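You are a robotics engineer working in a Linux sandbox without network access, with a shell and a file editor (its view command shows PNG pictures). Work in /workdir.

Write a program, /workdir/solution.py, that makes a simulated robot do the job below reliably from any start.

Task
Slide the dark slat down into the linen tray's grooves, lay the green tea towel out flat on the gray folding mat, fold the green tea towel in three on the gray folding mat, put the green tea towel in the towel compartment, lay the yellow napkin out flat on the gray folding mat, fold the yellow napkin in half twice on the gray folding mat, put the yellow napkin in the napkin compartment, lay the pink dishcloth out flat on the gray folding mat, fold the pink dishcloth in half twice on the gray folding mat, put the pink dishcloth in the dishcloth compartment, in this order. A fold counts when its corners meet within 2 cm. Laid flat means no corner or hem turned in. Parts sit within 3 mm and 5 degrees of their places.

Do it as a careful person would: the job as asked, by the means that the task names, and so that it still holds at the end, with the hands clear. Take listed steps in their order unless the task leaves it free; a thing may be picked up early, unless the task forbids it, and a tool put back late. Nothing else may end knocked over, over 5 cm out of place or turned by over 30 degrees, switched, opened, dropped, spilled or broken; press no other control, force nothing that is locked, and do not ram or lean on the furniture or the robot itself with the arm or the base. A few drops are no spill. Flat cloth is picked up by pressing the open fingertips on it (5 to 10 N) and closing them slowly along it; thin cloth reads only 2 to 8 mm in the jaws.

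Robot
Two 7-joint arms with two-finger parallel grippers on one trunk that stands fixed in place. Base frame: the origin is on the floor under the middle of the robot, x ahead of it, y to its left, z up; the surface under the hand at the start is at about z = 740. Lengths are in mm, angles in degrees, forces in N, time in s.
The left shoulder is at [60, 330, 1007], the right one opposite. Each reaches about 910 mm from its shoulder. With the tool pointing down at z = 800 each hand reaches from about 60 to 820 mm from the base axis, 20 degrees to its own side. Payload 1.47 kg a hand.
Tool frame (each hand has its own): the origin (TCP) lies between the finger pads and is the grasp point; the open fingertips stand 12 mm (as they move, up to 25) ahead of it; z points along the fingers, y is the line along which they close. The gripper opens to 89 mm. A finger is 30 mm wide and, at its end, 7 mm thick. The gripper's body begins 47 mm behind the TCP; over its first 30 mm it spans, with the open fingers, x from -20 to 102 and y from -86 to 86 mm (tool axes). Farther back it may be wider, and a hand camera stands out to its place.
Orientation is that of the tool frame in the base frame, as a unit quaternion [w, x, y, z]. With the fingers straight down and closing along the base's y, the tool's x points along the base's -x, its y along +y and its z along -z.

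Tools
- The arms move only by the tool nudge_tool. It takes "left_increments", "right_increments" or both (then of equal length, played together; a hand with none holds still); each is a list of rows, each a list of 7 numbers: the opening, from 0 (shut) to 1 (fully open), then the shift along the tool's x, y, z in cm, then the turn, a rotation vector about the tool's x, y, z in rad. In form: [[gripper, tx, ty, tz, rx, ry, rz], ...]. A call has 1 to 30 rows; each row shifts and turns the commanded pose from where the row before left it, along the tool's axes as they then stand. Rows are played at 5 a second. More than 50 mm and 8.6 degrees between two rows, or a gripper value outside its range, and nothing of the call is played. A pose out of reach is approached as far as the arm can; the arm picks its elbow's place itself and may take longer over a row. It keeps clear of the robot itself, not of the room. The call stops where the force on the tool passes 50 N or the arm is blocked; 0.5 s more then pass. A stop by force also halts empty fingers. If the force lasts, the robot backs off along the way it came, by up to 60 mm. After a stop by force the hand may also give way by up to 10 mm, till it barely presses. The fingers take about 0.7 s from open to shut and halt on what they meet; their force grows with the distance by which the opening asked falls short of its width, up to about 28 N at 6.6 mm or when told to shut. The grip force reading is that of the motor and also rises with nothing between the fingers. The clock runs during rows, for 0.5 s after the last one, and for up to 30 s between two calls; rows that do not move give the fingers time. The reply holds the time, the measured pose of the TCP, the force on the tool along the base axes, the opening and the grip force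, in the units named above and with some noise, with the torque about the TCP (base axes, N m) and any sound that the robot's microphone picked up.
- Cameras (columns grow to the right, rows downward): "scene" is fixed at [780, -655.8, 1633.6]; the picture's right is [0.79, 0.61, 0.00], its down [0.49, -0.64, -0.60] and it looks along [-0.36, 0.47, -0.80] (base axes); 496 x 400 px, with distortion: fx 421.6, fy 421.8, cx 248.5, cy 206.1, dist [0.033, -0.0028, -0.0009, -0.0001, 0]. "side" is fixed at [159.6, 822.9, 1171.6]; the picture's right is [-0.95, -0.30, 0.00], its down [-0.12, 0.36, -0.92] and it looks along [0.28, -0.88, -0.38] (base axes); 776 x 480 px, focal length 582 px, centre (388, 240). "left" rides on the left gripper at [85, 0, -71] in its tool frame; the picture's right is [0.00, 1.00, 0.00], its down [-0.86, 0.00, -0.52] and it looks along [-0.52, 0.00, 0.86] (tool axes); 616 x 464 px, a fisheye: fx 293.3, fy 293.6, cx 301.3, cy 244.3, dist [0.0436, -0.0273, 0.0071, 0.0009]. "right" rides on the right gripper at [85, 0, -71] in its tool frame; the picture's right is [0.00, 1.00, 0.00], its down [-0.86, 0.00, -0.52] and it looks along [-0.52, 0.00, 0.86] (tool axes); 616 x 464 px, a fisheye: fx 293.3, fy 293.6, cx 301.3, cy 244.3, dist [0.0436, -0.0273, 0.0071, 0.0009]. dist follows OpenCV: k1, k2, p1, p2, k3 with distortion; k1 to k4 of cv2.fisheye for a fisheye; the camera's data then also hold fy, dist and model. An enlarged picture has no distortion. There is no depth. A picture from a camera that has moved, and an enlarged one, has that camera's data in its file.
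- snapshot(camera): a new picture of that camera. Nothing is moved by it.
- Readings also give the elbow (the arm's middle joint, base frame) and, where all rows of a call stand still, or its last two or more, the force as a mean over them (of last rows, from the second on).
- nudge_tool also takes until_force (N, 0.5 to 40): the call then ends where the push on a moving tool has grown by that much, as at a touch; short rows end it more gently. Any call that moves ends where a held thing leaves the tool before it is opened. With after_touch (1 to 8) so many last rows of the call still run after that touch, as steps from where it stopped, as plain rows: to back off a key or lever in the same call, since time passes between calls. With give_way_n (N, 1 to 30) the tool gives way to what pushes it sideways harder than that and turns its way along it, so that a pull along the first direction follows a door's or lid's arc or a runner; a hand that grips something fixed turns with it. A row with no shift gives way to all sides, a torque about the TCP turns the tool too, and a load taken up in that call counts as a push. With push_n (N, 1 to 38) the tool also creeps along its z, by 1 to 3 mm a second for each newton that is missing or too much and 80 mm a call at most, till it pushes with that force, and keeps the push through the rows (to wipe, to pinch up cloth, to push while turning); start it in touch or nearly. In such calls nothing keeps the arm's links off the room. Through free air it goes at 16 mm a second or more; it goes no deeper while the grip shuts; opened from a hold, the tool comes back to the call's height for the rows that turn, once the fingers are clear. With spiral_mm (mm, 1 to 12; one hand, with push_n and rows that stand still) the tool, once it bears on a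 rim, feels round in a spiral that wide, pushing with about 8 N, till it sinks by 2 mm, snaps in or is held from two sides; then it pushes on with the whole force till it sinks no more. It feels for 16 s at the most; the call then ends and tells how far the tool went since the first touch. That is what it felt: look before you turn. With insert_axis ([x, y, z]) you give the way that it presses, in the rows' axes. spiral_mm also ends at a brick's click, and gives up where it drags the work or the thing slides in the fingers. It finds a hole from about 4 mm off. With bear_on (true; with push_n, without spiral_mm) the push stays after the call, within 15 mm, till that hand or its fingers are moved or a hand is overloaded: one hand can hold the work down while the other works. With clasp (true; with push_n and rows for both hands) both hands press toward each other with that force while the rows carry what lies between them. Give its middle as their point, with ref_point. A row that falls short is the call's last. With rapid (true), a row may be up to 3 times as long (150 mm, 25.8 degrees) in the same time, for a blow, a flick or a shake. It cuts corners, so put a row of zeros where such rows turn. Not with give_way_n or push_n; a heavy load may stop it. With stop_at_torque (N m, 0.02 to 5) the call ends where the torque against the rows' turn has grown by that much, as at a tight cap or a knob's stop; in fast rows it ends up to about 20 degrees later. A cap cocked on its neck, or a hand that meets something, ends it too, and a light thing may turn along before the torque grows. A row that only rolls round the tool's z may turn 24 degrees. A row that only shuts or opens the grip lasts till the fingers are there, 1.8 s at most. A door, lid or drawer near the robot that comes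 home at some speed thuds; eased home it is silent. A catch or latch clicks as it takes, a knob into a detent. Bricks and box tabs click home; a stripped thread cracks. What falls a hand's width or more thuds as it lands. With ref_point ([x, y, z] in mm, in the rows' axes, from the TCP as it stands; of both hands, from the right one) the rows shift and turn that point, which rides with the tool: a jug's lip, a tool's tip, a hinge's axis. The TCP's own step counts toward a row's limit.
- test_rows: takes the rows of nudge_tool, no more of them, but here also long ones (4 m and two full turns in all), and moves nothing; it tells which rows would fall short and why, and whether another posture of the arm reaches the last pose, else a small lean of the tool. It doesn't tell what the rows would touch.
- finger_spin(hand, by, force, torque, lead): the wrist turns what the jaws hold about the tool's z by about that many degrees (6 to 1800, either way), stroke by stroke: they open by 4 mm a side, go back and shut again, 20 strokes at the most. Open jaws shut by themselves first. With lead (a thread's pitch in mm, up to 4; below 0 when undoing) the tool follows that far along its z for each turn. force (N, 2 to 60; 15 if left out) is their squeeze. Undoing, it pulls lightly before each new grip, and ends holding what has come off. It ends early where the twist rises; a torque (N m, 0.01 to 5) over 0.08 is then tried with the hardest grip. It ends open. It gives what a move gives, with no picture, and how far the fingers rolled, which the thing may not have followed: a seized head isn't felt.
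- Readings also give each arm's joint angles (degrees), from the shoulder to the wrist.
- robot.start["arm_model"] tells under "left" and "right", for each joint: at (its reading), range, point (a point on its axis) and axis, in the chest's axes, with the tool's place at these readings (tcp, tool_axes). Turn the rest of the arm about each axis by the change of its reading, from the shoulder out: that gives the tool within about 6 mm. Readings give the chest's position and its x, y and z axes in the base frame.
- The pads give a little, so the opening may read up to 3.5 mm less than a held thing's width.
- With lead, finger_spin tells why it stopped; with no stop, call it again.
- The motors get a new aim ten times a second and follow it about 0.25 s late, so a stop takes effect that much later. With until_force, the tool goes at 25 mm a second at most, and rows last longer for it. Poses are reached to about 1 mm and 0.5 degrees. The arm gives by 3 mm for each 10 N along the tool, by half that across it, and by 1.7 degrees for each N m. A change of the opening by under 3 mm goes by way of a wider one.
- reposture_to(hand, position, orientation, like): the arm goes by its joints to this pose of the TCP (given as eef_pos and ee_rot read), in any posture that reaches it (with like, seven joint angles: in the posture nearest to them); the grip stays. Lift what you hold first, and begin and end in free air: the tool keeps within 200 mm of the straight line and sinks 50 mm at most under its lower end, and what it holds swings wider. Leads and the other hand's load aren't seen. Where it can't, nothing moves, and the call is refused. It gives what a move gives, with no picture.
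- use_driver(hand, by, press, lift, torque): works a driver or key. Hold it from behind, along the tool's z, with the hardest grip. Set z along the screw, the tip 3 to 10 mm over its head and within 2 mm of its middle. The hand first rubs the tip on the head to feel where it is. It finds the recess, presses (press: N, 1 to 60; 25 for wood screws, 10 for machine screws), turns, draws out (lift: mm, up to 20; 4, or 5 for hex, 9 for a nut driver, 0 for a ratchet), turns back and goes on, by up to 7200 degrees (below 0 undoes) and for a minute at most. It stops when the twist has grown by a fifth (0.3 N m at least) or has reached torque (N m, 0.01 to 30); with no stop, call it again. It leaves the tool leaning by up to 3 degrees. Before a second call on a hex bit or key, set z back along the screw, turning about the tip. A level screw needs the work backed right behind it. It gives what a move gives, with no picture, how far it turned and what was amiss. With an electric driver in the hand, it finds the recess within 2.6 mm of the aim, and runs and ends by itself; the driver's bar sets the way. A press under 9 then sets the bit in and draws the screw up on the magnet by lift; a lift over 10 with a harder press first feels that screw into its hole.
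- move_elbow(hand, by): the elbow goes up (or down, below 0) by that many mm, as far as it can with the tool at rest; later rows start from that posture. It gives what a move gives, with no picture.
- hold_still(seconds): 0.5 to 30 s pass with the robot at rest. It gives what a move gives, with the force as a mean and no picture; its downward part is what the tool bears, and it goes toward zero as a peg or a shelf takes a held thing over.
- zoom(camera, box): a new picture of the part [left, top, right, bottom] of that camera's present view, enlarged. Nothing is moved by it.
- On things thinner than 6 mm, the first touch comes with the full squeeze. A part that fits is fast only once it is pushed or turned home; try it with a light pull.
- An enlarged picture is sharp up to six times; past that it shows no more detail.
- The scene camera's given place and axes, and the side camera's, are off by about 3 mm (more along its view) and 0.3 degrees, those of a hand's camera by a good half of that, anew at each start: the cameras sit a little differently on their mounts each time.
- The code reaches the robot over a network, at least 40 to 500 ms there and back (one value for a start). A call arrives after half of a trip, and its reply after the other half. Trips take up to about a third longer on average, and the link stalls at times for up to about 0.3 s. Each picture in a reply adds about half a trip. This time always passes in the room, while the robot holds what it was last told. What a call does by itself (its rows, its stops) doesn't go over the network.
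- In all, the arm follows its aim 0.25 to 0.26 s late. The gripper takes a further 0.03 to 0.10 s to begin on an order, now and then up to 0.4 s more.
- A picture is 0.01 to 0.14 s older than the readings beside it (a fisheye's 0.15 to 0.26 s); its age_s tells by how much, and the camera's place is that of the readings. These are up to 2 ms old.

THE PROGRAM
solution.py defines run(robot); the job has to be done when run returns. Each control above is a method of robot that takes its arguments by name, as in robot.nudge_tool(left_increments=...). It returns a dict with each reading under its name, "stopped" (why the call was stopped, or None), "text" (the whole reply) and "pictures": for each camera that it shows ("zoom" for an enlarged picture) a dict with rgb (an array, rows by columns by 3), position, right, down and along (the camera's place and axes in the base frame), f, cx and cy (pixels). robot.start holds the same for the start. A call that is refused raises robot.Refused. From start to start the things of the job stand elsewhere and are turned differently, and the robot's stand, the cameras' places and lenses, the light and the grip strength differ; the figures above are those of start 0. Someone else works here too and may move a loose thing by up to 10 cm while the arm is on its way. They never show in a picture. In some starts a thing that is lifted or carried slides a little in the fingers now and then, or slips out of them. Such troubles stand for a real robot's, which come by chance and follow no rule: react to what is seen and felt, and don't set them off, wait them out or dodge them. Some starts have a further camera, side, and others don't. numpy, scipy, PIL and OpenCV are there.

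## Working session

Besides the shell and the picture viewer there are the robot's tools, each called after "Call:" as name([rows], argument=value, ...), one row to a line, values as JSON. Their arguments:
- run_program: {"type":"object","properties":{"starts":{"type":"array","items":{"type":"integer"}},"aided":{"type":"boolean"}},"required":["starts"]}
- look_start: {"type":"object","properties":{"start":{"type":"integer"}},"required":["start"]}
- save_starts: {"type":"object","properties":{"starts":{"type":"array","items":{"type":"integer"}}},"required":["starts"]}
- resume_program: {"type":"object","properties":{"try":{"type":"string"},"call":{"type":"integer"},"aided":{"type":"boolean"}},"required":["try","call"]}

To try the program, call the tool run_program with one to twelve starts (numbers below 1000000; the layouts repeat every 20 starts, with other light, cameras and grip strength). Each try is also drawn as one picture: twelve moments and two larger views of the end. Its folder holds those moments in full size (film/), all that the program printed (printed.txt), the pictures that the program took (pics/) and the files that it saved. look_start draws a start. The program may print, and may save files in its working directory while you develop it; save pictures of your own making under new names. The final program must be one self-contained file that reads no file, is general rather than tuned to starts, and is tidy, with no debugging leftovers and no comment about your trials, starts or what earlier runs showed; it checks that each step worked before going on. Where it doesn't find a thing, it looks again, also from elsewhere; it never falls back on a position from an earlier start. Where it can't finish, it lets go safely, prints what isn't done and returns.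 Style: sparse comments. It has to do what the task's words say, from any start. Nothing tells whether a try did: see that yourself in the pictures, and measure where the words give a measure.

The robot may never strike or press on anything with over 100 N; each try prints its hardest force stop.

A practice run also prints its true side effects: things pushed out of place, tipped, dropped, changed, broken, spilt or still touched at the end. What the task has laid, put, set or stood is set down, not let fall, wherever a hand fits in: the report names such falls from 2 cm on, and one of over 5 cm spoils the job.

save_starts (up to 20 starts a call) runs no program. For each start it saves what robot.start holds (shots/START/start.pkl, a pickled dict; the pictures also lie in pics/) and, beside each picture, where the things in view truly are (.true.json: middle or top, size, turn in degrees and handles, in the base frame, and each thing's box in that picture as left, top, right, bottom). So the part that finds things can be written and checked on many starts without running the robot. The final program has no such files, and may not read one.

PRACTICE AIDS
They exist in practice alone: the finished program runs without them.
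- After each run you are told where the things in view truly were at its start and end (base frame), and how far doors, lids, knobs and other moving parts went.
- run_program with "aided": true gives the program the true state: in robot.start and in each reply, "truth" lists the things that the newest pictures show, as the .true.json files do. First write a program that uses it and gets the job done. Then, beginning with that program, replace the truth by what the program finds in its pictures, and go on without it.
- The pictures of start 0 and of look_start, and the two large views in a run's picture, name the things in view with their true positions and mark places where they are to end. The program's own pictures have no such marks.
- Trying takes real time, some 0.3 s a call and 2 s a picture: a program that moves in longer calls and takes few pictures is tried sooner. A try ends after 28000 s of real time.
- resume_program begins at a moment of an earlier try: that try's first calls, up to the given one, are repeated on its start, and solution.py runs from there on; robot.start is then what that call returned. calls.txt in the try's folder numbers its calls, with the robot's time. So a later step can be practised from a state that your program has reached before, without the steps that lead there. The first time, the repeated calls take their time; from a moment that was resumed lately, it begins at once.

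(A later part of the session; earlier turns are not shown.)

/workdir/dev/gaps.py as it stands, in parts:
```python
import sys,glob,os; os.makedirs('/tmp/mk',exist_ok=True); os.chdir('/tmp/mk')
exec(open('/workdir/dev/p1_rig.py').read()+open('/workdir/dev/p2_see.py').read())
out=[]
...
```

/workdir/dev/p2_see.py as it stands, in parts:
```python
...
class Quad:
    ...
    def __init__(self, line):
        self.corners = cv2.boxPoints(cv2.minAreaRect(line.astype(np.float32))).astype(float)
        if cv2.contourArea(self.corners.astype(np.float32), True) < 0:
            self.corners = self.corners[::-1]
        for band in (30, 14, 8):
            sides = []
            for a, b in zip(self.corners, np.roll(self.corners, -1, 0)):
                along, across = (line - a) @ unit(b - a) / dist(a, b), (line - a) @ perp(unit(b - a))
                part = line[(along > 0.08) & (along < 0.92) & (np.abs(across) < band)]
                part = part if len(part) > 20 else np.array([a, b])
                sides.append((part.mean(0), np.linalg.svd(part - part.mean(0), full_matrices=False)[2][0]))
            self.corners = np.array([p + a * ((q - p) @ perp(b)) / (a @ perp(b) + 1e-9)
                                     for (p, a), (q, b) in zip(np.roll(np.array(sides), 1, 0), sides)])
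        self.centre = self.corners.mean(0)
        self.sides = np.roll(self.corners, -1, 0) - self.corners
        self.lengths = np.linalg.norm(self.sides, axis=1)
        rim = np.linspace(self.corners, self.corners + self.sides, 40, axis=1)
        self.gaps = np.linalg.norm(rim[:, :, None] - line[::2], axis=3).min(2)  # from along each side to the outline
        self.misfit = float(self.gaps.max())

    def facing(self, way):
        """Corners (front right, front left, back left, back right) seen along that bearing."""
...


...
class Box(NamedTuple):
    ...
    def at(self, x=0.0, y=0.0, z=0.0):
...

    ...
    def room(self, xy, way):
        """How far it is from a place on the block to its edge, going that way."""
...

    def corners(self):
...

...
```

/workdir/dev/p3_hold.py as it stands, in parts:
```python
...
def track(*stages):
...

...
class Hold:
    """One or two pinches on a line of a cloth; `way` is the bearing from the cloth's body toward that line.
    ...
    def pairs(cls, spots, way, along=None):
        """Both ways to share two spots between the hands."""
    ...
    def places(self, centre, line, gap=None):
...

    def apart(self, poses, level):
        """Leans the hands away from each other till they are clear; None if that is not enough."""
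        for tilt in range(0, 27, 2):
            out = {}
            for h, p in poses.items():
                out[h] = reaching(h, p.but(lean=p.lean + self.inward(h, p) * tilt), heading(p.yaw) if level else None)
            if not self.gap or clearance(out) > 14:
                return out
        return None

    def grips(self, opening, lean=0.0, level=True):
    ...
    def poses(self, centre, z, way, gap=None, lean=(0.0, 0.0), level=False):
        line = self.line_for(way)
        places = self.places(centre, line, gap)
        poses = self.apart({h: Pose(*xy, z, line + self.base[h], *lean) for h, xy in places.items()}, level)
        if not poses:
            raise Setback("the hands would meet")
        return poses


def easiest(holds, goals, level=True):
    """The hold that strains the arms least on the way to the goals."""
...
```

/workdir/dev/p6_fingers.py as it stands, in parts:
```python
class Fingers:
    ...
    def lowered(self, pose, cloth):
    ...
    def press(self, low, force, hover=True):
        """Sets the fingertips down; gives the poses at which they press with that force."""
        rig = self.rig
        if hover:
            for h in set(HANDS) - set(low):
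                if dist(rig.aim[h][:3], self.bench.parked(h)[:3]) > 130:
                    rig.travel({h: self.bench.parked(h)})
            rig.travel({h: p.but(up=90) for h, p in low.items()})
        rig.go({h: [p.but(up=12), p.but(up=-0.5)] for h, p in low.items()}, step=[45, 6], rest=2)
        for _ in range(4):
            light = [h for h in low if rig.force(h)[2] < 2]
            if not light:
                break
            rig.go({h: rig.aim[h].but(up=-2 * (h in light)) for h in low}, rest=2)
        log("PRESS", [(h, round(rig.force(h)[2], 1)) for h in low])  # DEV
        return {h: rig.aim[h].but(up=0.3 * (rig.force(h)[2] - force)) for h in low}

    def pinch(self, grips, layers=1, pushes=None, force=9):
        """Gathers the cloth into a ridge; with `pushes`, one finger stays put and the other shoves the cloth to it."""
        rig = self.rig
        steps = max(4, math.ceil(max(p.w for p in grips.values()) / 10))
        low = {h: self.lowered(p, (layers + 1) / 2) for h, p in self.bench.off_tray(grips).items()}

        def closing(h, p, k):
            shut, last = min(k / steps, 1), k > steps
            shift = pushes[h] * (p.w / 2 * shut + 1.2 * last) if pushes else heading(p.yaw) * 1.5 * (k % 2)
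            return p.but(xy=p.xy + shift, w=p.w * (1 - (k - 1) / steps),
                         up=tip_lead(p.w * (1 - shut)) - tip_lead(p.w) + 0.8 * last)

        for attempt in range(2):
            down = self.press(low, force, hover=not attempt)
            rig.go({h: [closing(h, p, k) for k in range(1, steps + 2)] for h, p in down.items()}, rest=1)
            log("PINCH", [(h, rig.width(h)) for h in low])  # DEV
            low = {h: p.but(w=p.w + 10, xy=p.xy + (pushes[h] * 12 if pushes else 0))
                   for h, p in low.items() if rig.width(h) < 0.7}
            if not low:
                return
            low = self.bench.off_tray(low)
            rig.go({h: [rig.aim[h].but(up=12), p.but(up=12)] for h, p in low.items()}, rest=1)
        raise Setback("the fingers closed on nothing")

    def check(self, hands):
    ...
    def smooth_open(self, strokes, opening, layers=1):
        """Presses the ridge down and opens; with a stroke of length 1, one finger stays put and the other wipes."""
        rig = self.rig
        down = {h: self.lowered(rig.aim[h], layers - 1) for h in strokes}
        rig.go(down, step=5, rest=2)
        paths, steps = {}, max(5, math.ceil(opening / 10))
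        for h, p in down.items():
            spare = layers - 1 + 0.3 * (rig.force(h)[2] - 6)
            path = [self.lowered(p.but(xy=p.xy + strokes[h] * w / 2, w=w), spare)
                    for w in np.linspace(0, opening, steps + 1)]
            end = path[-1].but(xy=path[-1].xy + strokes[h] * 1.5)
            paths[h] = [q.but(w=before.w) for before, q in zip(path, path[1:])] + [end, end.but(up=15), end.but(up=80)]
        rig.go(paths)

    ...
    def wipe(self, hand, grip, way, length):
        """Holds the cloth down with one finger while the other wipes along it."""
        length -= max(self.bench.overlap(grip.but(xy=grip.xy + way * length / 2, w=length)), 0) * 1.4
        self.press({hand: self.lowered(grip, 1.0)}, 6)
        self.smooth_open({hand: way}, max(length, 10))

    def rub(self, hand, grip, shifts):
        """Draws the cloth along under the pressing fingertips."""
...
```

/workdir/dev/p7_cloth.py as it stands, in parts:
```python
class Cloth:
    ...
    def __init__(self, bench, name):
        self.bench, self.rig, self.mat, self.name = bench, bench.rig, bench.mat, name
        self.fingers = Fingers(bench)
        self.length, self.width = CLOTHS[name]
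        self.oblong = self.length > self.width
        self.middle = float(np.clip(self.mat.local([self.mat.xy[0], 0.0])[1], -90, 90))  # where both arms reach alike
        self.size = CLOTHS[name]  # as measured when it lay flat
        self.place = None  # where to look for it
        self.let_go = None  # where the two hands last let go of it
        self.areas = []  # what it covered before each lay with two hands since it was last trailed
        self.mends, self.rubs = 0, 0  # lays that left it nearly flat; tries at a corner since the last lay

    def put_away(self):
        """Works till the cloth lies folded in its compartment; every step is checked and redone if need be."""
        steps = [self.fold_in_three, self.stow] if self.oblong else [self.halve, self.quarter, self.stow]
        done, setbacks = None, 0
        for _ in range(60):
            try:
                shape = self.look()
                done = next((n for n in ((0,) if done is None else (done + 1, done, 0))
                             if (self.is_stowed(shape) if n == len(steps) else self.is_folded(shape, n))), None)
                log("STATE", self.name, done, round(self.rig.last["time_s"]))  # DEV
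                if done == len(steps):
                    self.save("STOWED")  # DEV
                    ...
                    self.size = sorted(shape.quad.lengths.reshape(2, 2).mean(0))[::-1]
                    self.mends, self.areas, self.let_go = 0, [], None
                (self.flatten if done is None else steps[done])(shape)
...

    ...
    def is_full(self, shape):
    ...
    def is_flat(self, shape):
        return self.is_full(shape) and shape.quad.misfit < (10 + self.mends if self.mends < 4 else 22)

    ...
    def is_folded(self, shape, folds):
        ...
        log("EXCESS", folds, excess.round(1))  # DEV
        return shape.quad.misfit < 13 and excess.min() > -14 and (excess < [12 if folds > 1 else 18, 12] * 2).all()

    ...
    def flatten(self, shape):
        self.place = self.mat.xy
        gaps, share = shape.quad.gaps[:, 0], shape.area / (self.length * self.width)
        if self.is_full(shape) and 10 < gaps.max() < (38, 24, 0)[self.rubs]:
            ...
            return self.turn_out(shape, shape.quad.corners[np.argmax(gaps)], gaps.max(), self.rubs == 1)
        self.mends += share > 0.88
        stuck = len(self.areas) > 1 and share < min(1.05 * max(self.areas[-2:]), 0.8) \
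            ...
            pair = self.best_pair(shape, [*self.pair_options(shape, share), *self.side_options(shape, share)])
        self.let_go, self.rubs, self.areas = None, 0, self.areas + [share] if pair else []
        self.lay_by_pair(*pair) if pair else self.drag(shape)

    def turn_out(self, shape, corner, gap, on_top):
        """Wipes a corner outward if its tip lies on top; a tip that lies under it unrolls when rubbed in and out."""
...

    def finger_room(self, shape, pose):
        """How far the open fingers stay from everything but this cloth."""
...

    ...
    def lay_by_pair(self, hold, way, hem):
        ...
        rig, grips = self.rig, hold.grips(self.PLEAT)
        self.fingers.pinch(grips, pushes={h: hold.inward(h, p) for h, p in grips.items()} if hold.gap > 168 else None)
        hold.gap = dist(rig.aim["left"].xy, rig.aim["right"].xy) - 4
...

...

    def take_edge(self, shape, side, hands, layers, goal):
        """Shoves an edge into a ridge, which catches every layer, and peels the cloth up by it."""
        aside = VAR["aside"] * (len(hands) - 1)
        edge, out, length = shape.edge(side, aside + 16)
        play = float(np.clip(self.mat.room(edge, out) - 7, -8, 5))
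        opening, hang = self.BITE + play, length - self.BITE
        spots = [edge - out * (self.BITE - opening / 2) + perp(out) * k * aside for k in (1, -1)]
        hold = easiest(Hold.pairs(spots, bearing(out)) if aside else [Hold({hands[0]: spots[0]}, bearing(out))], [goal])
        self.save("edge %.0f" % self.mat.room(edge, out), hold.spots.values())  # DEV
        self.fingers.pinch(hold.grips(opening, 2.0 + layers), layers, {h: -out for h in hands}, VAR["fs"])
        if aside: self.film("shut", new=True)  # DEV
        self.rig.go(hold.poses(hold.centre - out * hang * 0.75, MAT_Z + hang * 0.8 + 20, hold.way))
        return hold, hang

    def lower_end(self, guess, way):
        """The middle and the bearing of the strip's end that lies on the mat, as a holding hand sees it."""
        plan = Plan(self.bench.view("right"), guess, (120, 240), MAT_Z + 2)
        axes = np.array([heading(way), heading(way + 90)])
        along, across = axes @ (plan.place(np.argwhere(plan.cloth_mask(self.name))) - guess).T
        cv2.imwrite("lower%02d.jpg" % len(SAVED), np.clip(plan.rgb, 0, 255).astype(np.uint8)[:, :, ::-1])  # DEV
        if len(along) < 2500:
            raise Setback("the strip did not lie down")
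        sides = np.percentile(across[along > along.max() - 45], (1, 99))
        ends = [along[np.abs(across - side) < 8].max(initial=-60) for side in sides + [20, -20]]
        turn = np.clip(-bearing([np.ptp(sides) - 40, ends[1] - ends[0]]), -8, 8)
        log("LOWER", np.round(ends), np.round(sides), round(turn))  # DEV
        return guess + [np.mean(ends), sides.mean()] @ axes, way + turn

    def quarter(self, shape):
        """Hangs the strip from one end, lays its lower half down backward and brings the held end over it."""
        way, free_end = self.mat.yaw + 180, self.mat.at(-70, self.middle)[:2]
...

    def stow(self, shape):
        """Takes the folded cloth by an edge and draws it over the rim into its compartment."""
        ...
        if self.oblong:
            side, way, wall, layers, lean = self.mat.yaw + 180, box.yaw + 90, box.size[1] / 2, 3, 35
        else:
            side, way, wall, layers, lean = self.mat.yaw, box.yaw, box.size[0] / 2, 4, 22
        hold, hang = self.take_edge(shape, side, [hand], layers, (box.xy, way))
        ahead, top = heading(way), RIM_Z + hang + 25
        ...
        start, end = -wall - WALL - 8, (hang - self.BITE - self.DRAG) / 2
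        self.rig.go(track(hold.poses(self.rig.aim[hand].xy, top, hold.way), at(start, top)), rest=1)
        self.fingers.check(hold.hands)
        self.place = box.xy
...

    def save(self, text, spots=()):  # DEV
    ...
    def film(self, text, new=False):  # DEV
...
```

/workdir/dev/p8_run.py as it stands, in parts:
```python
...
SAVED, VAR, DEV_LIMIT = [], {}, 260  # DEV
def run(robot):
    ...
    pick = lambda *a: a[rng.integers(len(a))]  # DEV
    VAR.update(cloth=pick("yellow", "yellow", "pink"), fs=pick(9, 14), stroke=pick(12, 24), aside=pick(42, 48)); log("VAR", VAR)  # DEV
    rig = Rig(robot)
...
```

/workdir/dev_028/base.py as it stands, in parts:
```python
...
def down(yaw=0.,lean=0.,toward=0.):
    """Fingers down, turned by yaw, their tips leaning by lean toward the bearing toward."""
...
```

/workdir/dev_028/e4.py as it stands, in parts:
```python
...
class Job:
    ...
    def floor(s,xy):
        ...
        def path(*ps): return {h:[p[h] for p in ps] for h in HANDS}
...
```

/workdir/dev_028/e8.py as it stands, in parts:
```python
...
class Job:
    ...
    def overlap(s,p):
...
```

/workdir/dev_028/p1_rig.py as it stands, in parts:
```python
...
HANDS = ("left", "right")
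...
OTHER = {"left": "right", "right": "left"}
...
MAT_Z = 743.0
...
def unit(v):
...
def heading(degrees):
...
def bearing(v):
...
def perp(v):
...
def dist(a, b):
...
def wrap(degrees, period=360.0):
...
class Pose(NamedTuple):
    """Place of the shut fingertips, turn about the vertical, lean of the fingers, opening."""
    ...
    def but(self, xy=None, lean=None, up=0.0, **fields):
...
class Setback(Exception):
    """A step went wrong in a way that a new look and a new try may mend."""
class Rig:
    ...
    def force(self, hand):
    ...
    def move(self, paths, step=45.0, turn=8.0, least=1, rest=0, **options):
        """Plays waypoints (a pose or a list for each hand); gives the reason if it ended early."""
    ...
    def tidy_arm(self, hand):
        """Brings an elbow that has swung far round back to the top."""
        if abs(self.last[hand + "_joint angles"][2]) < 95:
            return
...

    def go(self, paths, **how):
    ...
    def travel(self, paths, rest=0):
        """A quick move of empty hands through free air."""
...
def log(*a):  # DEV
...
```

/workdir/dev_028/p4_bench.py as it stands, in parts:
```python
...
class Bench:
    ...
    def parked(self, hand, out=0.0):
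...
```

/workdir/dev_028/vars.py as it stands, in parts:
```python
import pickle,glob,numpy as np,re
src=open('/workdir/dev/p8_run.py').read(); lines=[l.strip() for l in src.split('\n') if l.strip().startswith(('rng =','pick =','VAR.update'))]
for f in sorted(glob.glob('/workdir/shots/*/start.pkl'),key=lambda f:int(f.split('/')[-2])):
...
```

View /tmp/o.png

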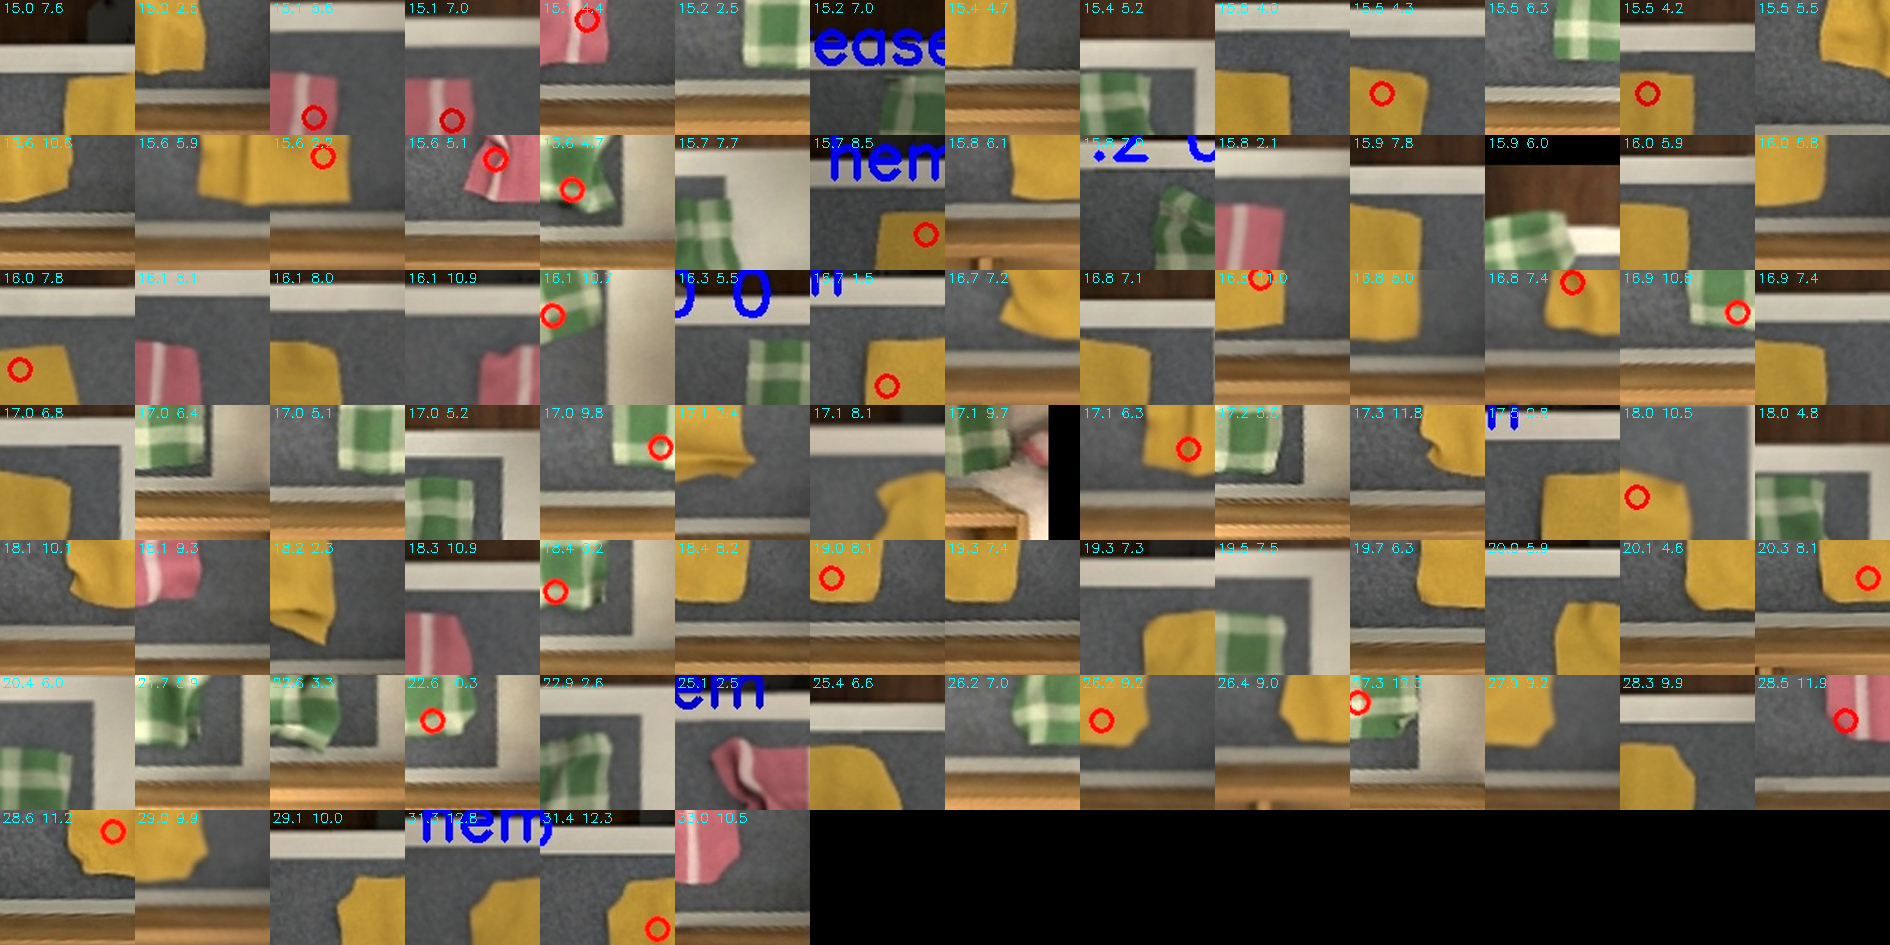

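```bash
cd /workdir; cp -r dev dev_037; python3 - <<'E'
def sub(p,*pairs):
    s=open(p).read()
    for a,b in pairs:
        assert s.count(a)==1,(p,a,s.count(a)); s=s.replace(a,b)
    open(p,'w').write(s)
def cut(p,a,b,new):
    s=open(p).read(); i=s.index(a); j=s.index(b,i); open(p,'w').write(s[:i]+new+s[j:])
sub('dev/p1_rig.py',('[2]) < 95:','[2]) < 42:'))
sub('dev/p2_see.py',("""        self.misfit = float(self.gaps.max())
""","""        self.ears = self.gaps[:, 0].copy()  # how much each corner lacks, going by its gap or its blunt tip
        for k in range(4):
            inward = unit(unit(self.sides[k]) - unit(self.sides[k - 1]))
            depth = line @ inward
            self.ears[k] = max(self.ears[k], np.ptp(line[depth < depth.min() + 4] @ perp(inward)) / 2 - 0.5)
        self.misfit = float(self.gaps.max())
"""))
sub('dev/p3_hold.py',("""    def apart(self, poses, level):
        \"\"\"Leans the hands away from each other till they are clear; None if that is not enough.\"\"\"
        for tilt in range(0, 27, 2):""","""    def apart(self, poses, level, least=0):
        \"\"\"Leans the hands away from each other till they are clear; None if that is not enough.\"\"\"
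        for tilt in range(least, 27, 2):"""),
("""        poses = self.apart({h: Pose(*xy, z, line + self.base[h], *lean) for h, xy in places.items()}, level)
""","""        forearm = round(np.clip((185 - self.gap) / 8, 0, 5) * abs(heading(line)[0])) if self.gap else 0
        poses = self.apart({h: Pose(*xy, z, line + self.base[h], *lean) for h, xy in places.items()}, level, forearm)
"""))
cut('dev/p6_fingers.py','        rig.go({h: [p.but(up=12), p.but(up=-0.5)]','    def pinch(','''        rig.go({h: [p.but(up=12), p.but(up=-0.5)] for h, p in low.items()}, step=[45, 6], rest=2)
        return self.feel(low, force)

    def feel(self, hands, force):
        rig = self.rig
        for _ in range(4):
            light = [h for h in hands if rig.force(h)[2] < 2]
            if not light:
                break
            rig.go({h: rig.aim[h].but(up=-2 * (h in light)) for h in hands}, rest=2)
        log("PRESS", [(h, round(rig.force(h)[2], 1)) for h in hands])  # DEV
        return {h: rig.aim[h].but(up=0.3 * (rig.force(h)[2] - force)) for h in hands}

''')
sub('dev/p6_fingers.py',("""            rig.go({h: [closing(h, p, k) for k in range(1, steps + 2)] for h, p in down.items()}, rest=1)
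""","""            paths = {h: [closing(h, p, k) for k in range(1, steps + 2)] for h, p in down.items()}
            why = rig.move({h: [*path, path[-1], path[-1].but(up=8)] for h, path in paths.items()}, rest=2)
            if why and "left the tool" not in why:
                raise Setback(why)
"""),
("""        down = {h: self.lowered(rig.aim[h], layers - 1) for h in strokes}
        rig.go(down, step=5, rest=2)
        paths, steps = {}, max(5, math.ceil(opening / 10))
        for h, p in down.items():
            spare = layers - 1 + 0.3 * (rig.force(h)[2] - 6)
""","""        rig.go({h: self.lowered(rig.aim[h], layers - 1) for h in strokes}, step=5, rest=2)
        paths, steps = {}, max(5, math.ceil(opening / 10))
        for h, p in self.feel(strokes, 6).items():
            spare = p.z - self.lowered(p, 0).z
"""),
("""        self.press({hand: self.lowered(grip, 1.0)}, 6)
""","""        self.rig.travel({OTHER[hand]: self.bench.parked(OTHER[hand]), hand: grip.but(up=90)})
        self.rig.go({hand: grip.but(up=12)})
"""))
P='dev/p7_cloth.py'
sub(P,("""        self.mends, self.rubs = 0, 0  # lays that left it nearly flat; tries at a corner since the last lay
""","""        self.mends = 0  # lays that left it nearly flat
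        self.tried = []  # corners that were wiped or rubbed since the last lay
"""),
("""        return self.is_full(shape) and shape.quad.misfit < (10 + self.mends if self.mends < 4 else 22)""",
"""        allowed = 10 + max(self.mends - 2, 0) ** 2 / 2
        return self.is_full(shape) and max(shape.quad.misfit, shape.quad.ears.max()) < allowed"""),
("self.mends, self.areas, self.let_go = 0, [], None","self.mends, self.areas, self.tried, self.let_go = 0, [], [], None"),
("self.let_go, self.rubs, self.areas = None, 0,","self.let_go, self.tried, self.areas = None, [],"),
("""        self.fingers.pinch(grips, pushes={h: hold.inward(h, p) for h, p in grips.items()} if hold.gap > 168 else None)""",
"""        roomy = hold.gap > 168 + 22 * abs(heading(hold.line)[0])
        self.fingers.pinch(grips, pushes={h: hold.inward(h, p) for h, p in grips.items()} if roomy else None)"""),
("""excess.min() > -14 and (excess < [12 if folds > 1 else 18, 12] * 2).all()""","""excess.min() > -17 and (excess < [12 if folds > 1 else 18, 12] * 2).all()"""))
cut(P,'        gaps, share = shape.quad.gaps[:, 0]','        self.mends += share','''        share, ear, corner = shape.area / (self.length * self.width), *max(zip(shape.quad.ears, shape.quad.corners.tolist()))
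        tries = sum(dist(corner, before) < 60 for before in self.tried)
        if self.is_full(shape) and 10 <= ear < 38 and tries < 3:
            self.tried.append(corner)
            return self.turn_out(shape, np.array(corner), ear, tries != 1)
''')
cut(P,'    def turn_out(','    def finger_room(','''    def turn_out(self, shape, corner, ear, on_top):
        """Wipes a corner outward if its tip lies on top; a tip that lies under it unrolls when rubbed in and out."""
        inward = heading(self.mat.yaw + 45 + 90 * math.floor((bearing(shape.centre - corner) - self.mat.yaw) / 90))
        reach = min(2 * ear + 22, 84) if on_top else ((shape.line - corner) @ inward).min() - 7
        way = bearing(-inward if on_top else perp(inward))
        hold = easiest([Hold({hand: corner + inward * reach}, way) for hand in HANDS], [])
        self.save("%s %.0f" % ("wipe" if on_top else "rub", ear), hold.spots.values())  # DEV
        (hand, grip), = hold.grips(0 if on_top else 6).items()
        if on_top:
            self.fingers.wipe(hand, grip, -inward, reach)
        else:
            self.fingers.rub(hand, grip, [inward * (2 * ear + 8), -inward * 2])

''')
cut(P,'    def take_edge(','    def stow(','''    def take_edge(self, shape, side, hands, layers, goal):
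        """Shoves an edge into a ridge, which catches every layer; gives the hold and the length that is left."""
        aside = 44 * (len(hands) - 1)
        edge, out, length = shape.edge(side, aside + 16)
        opening = self.BITE + float(np.clip(self.mat.room(edge, out) - 7, -8, 5))
        spots = [edge - out * (self.BITE - opening / 2) + perp(out) * k * aside for k in (1, -1)]
        hold = easiest(Hold.pairs(spots, bearing(out)) if aside else [Hold({hands[0]: spots[0]}, bearing(out))], [goal])
        self.save("edge %.0f" % self.mat.room(edge, out), hold.spots.values())  # DEV
        self.fingers.pinch(hold.grips(opening, 2.0 + layers), layers, {h: -out for h in hands}, 6.5 if aside else 9)
        hold.centre = edge - out * self.BITE
        return hold, length - self.BITE

    def quarter(self, shape):
        """Carries the strip's near end onto its far end and wipes the pinched ridge out toward the new crease."""
        c = shape.quad.facing(self.mat.yaw)
        far, back = (c[0] + c[1]) / 2, bearing(perp(c[1] - c[0]))
        hold, _ = self.take_edge(shape, self.mat.yaw + 180, HANDS, 2, (far, back))
        pull = unit(hold.centre - far) * max(self.bench.overlap(Pose(*far, MAT_Z, back + 90)) + 3, 0)
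        start, end = hold.centre + pull, far + pull + heading(back) * VAR["inset"]
        arc = [hold.poses(start + (end - start) * (1 - math.cos(t * math.pi)) / 2,
                          MAT_Z + 9 + 4 * t + 0.42 * dist(start, end) * math.sin(t * math.pi),
                          hold.way + t * wrap(back - hold.way), level=True) for t in np.linspace(0, 1, 9)]
        self.rig.go(track(*arc[:5]), step=25, rest=1)  # DEV
        self.film("top", new=True)  # DEV
        self.rig.go(track(*arc[5:]), step=25, rest=1)
        self.film("end")  # DEV
        self.fingers.check(HANDS)
        self.fingers.smooth_open({h: heading(back) for h in HANDS}, VAR["back"], 5)

''')
sub(P,("side, way, wall, layers, lean = self.mat.yaw + 180, box.yaw + 90, box.size[1] / 2, 3, 35","way, wall, layers, lean = box.yaw + 90, box.size[1] / 2, 3, 35"),
("side, way, wall, layers, lean = self.mat.yaw, box.yaw, box.size[0] / 2, 4, 22","way, wall, layers, lean = box.yaw, box.size[0] / 2, 4, 22"),
("self.take_edge(shape, side, [hand], layers, (box.xy, way))","self.take_edge(shape, self.mat.yaw + 180, [hand], layers, (box.xy, way))"),
("""        self.rig.go(track(hold.poses(self.rig.aim[hand].xy, top, hold.way), at(start, top)), rest=1)
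""","""        peeled = hold.centre - heading(hold.way) * (0.75 * hang - self.BITE / 2)
        self.rig.go(track(hold.poses(peeled, MAT_Z + 0.8 * hang + 20, hold.way), hold.poses(peeled, top, hold.way),
                          at(start, top)), rest=1)
"""))
sub('dev/p8_run.py',('fs=pick(9, 14), stroke=pick(12, 24), aside=pick(42, 48)','back=pick(40, 48), inset=pick(2, 7)'))
E
grep -n "def sag" -A6 dev/p3_hold.py | head -3; bash dev/build.sh; timeout 500 python3 dev/t.py 1 6 2>&1 | tail -30; python3 dev/vars.py
```

```text
14:def sag(pose):
15-    """How much lower than their middle the leaning fingertips reach."""
16-    ridge = heading(pose.yaw)
1759 solution.py
174 done ellow napkin
== 1 yellow 177 7 8 ['drag', '0.7 180 hem', '2.0 0 hem', 'crease', 'crease', 'edge 16', 'edge 81', 'STOWED']
180 done nk dishcloth
== 2 pink 182 7 8 ['drag', '2.0 0 hem', '2.0 0 hem', 'crease', 'crease', 'edge 18', 'edge 81', 'STOWED']
163 done en tea towel
== 3 green 165 6 7 ['drag', '0.5 0 diag', '2.2 0 hem', '2.1 180 hem', 'crease', 'edge 8', 'STOWED']
174 done ellow napkin
== 4 yellow 177 7 8 ['drag', '1.9 180 hem', '1.9 0 hem', 'crease', 'crease', 'edge 17', 'edge 82', 'STOWED']
179 done nk dishcloth
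== 5 pink 181 7 8 ['drag', '0.6 180 hem', '1.9 0 hem', 'crease', 'crease', 'edge 18', 'edge 81', 'STOWED']
0 pink 48 2 | 1 yellow 48 2 | 2 yellow 48 2 | 3 yellow 40 7 | 4 pink 48 2 | 5 yellow 48 2 | 6 pink 48 2 | 7 yellow 48 2 | 8 yellow 40 7 | 9 yellow 48 2 | 10 pink 48 2 | 11 pink 48 7 | 12 pink 40 2 | 13 yellow 40 2 | 14 pink 40 2 | 15 yellow 48 7 | 16 pink 48 2 | 17 yellow 48 2 | 18 pink 40 2 | 19 yellow 40 7 | 30 yellow 40 7 | 34 yellow 40 2 | 35 pink 40 7 | 36 yellow 40 7 | 37 pink 40 7 | 38 pink 40 7 | 39 yellow 48 2 | 40 yellow 48 2 | 41 yellow 48 2 | 42 yellow 48 2 | 43 pink 40 2 | 44 pink 48 2 | 45 pink 48 7 | 46 yellow 48 7 | 47 pink 48 2 | 48 yellow 40 2 | 49 pink 40 2 | 50 pink 40 7 | 51 yellow 40 2 | 52 yellow 40 7 | 
```

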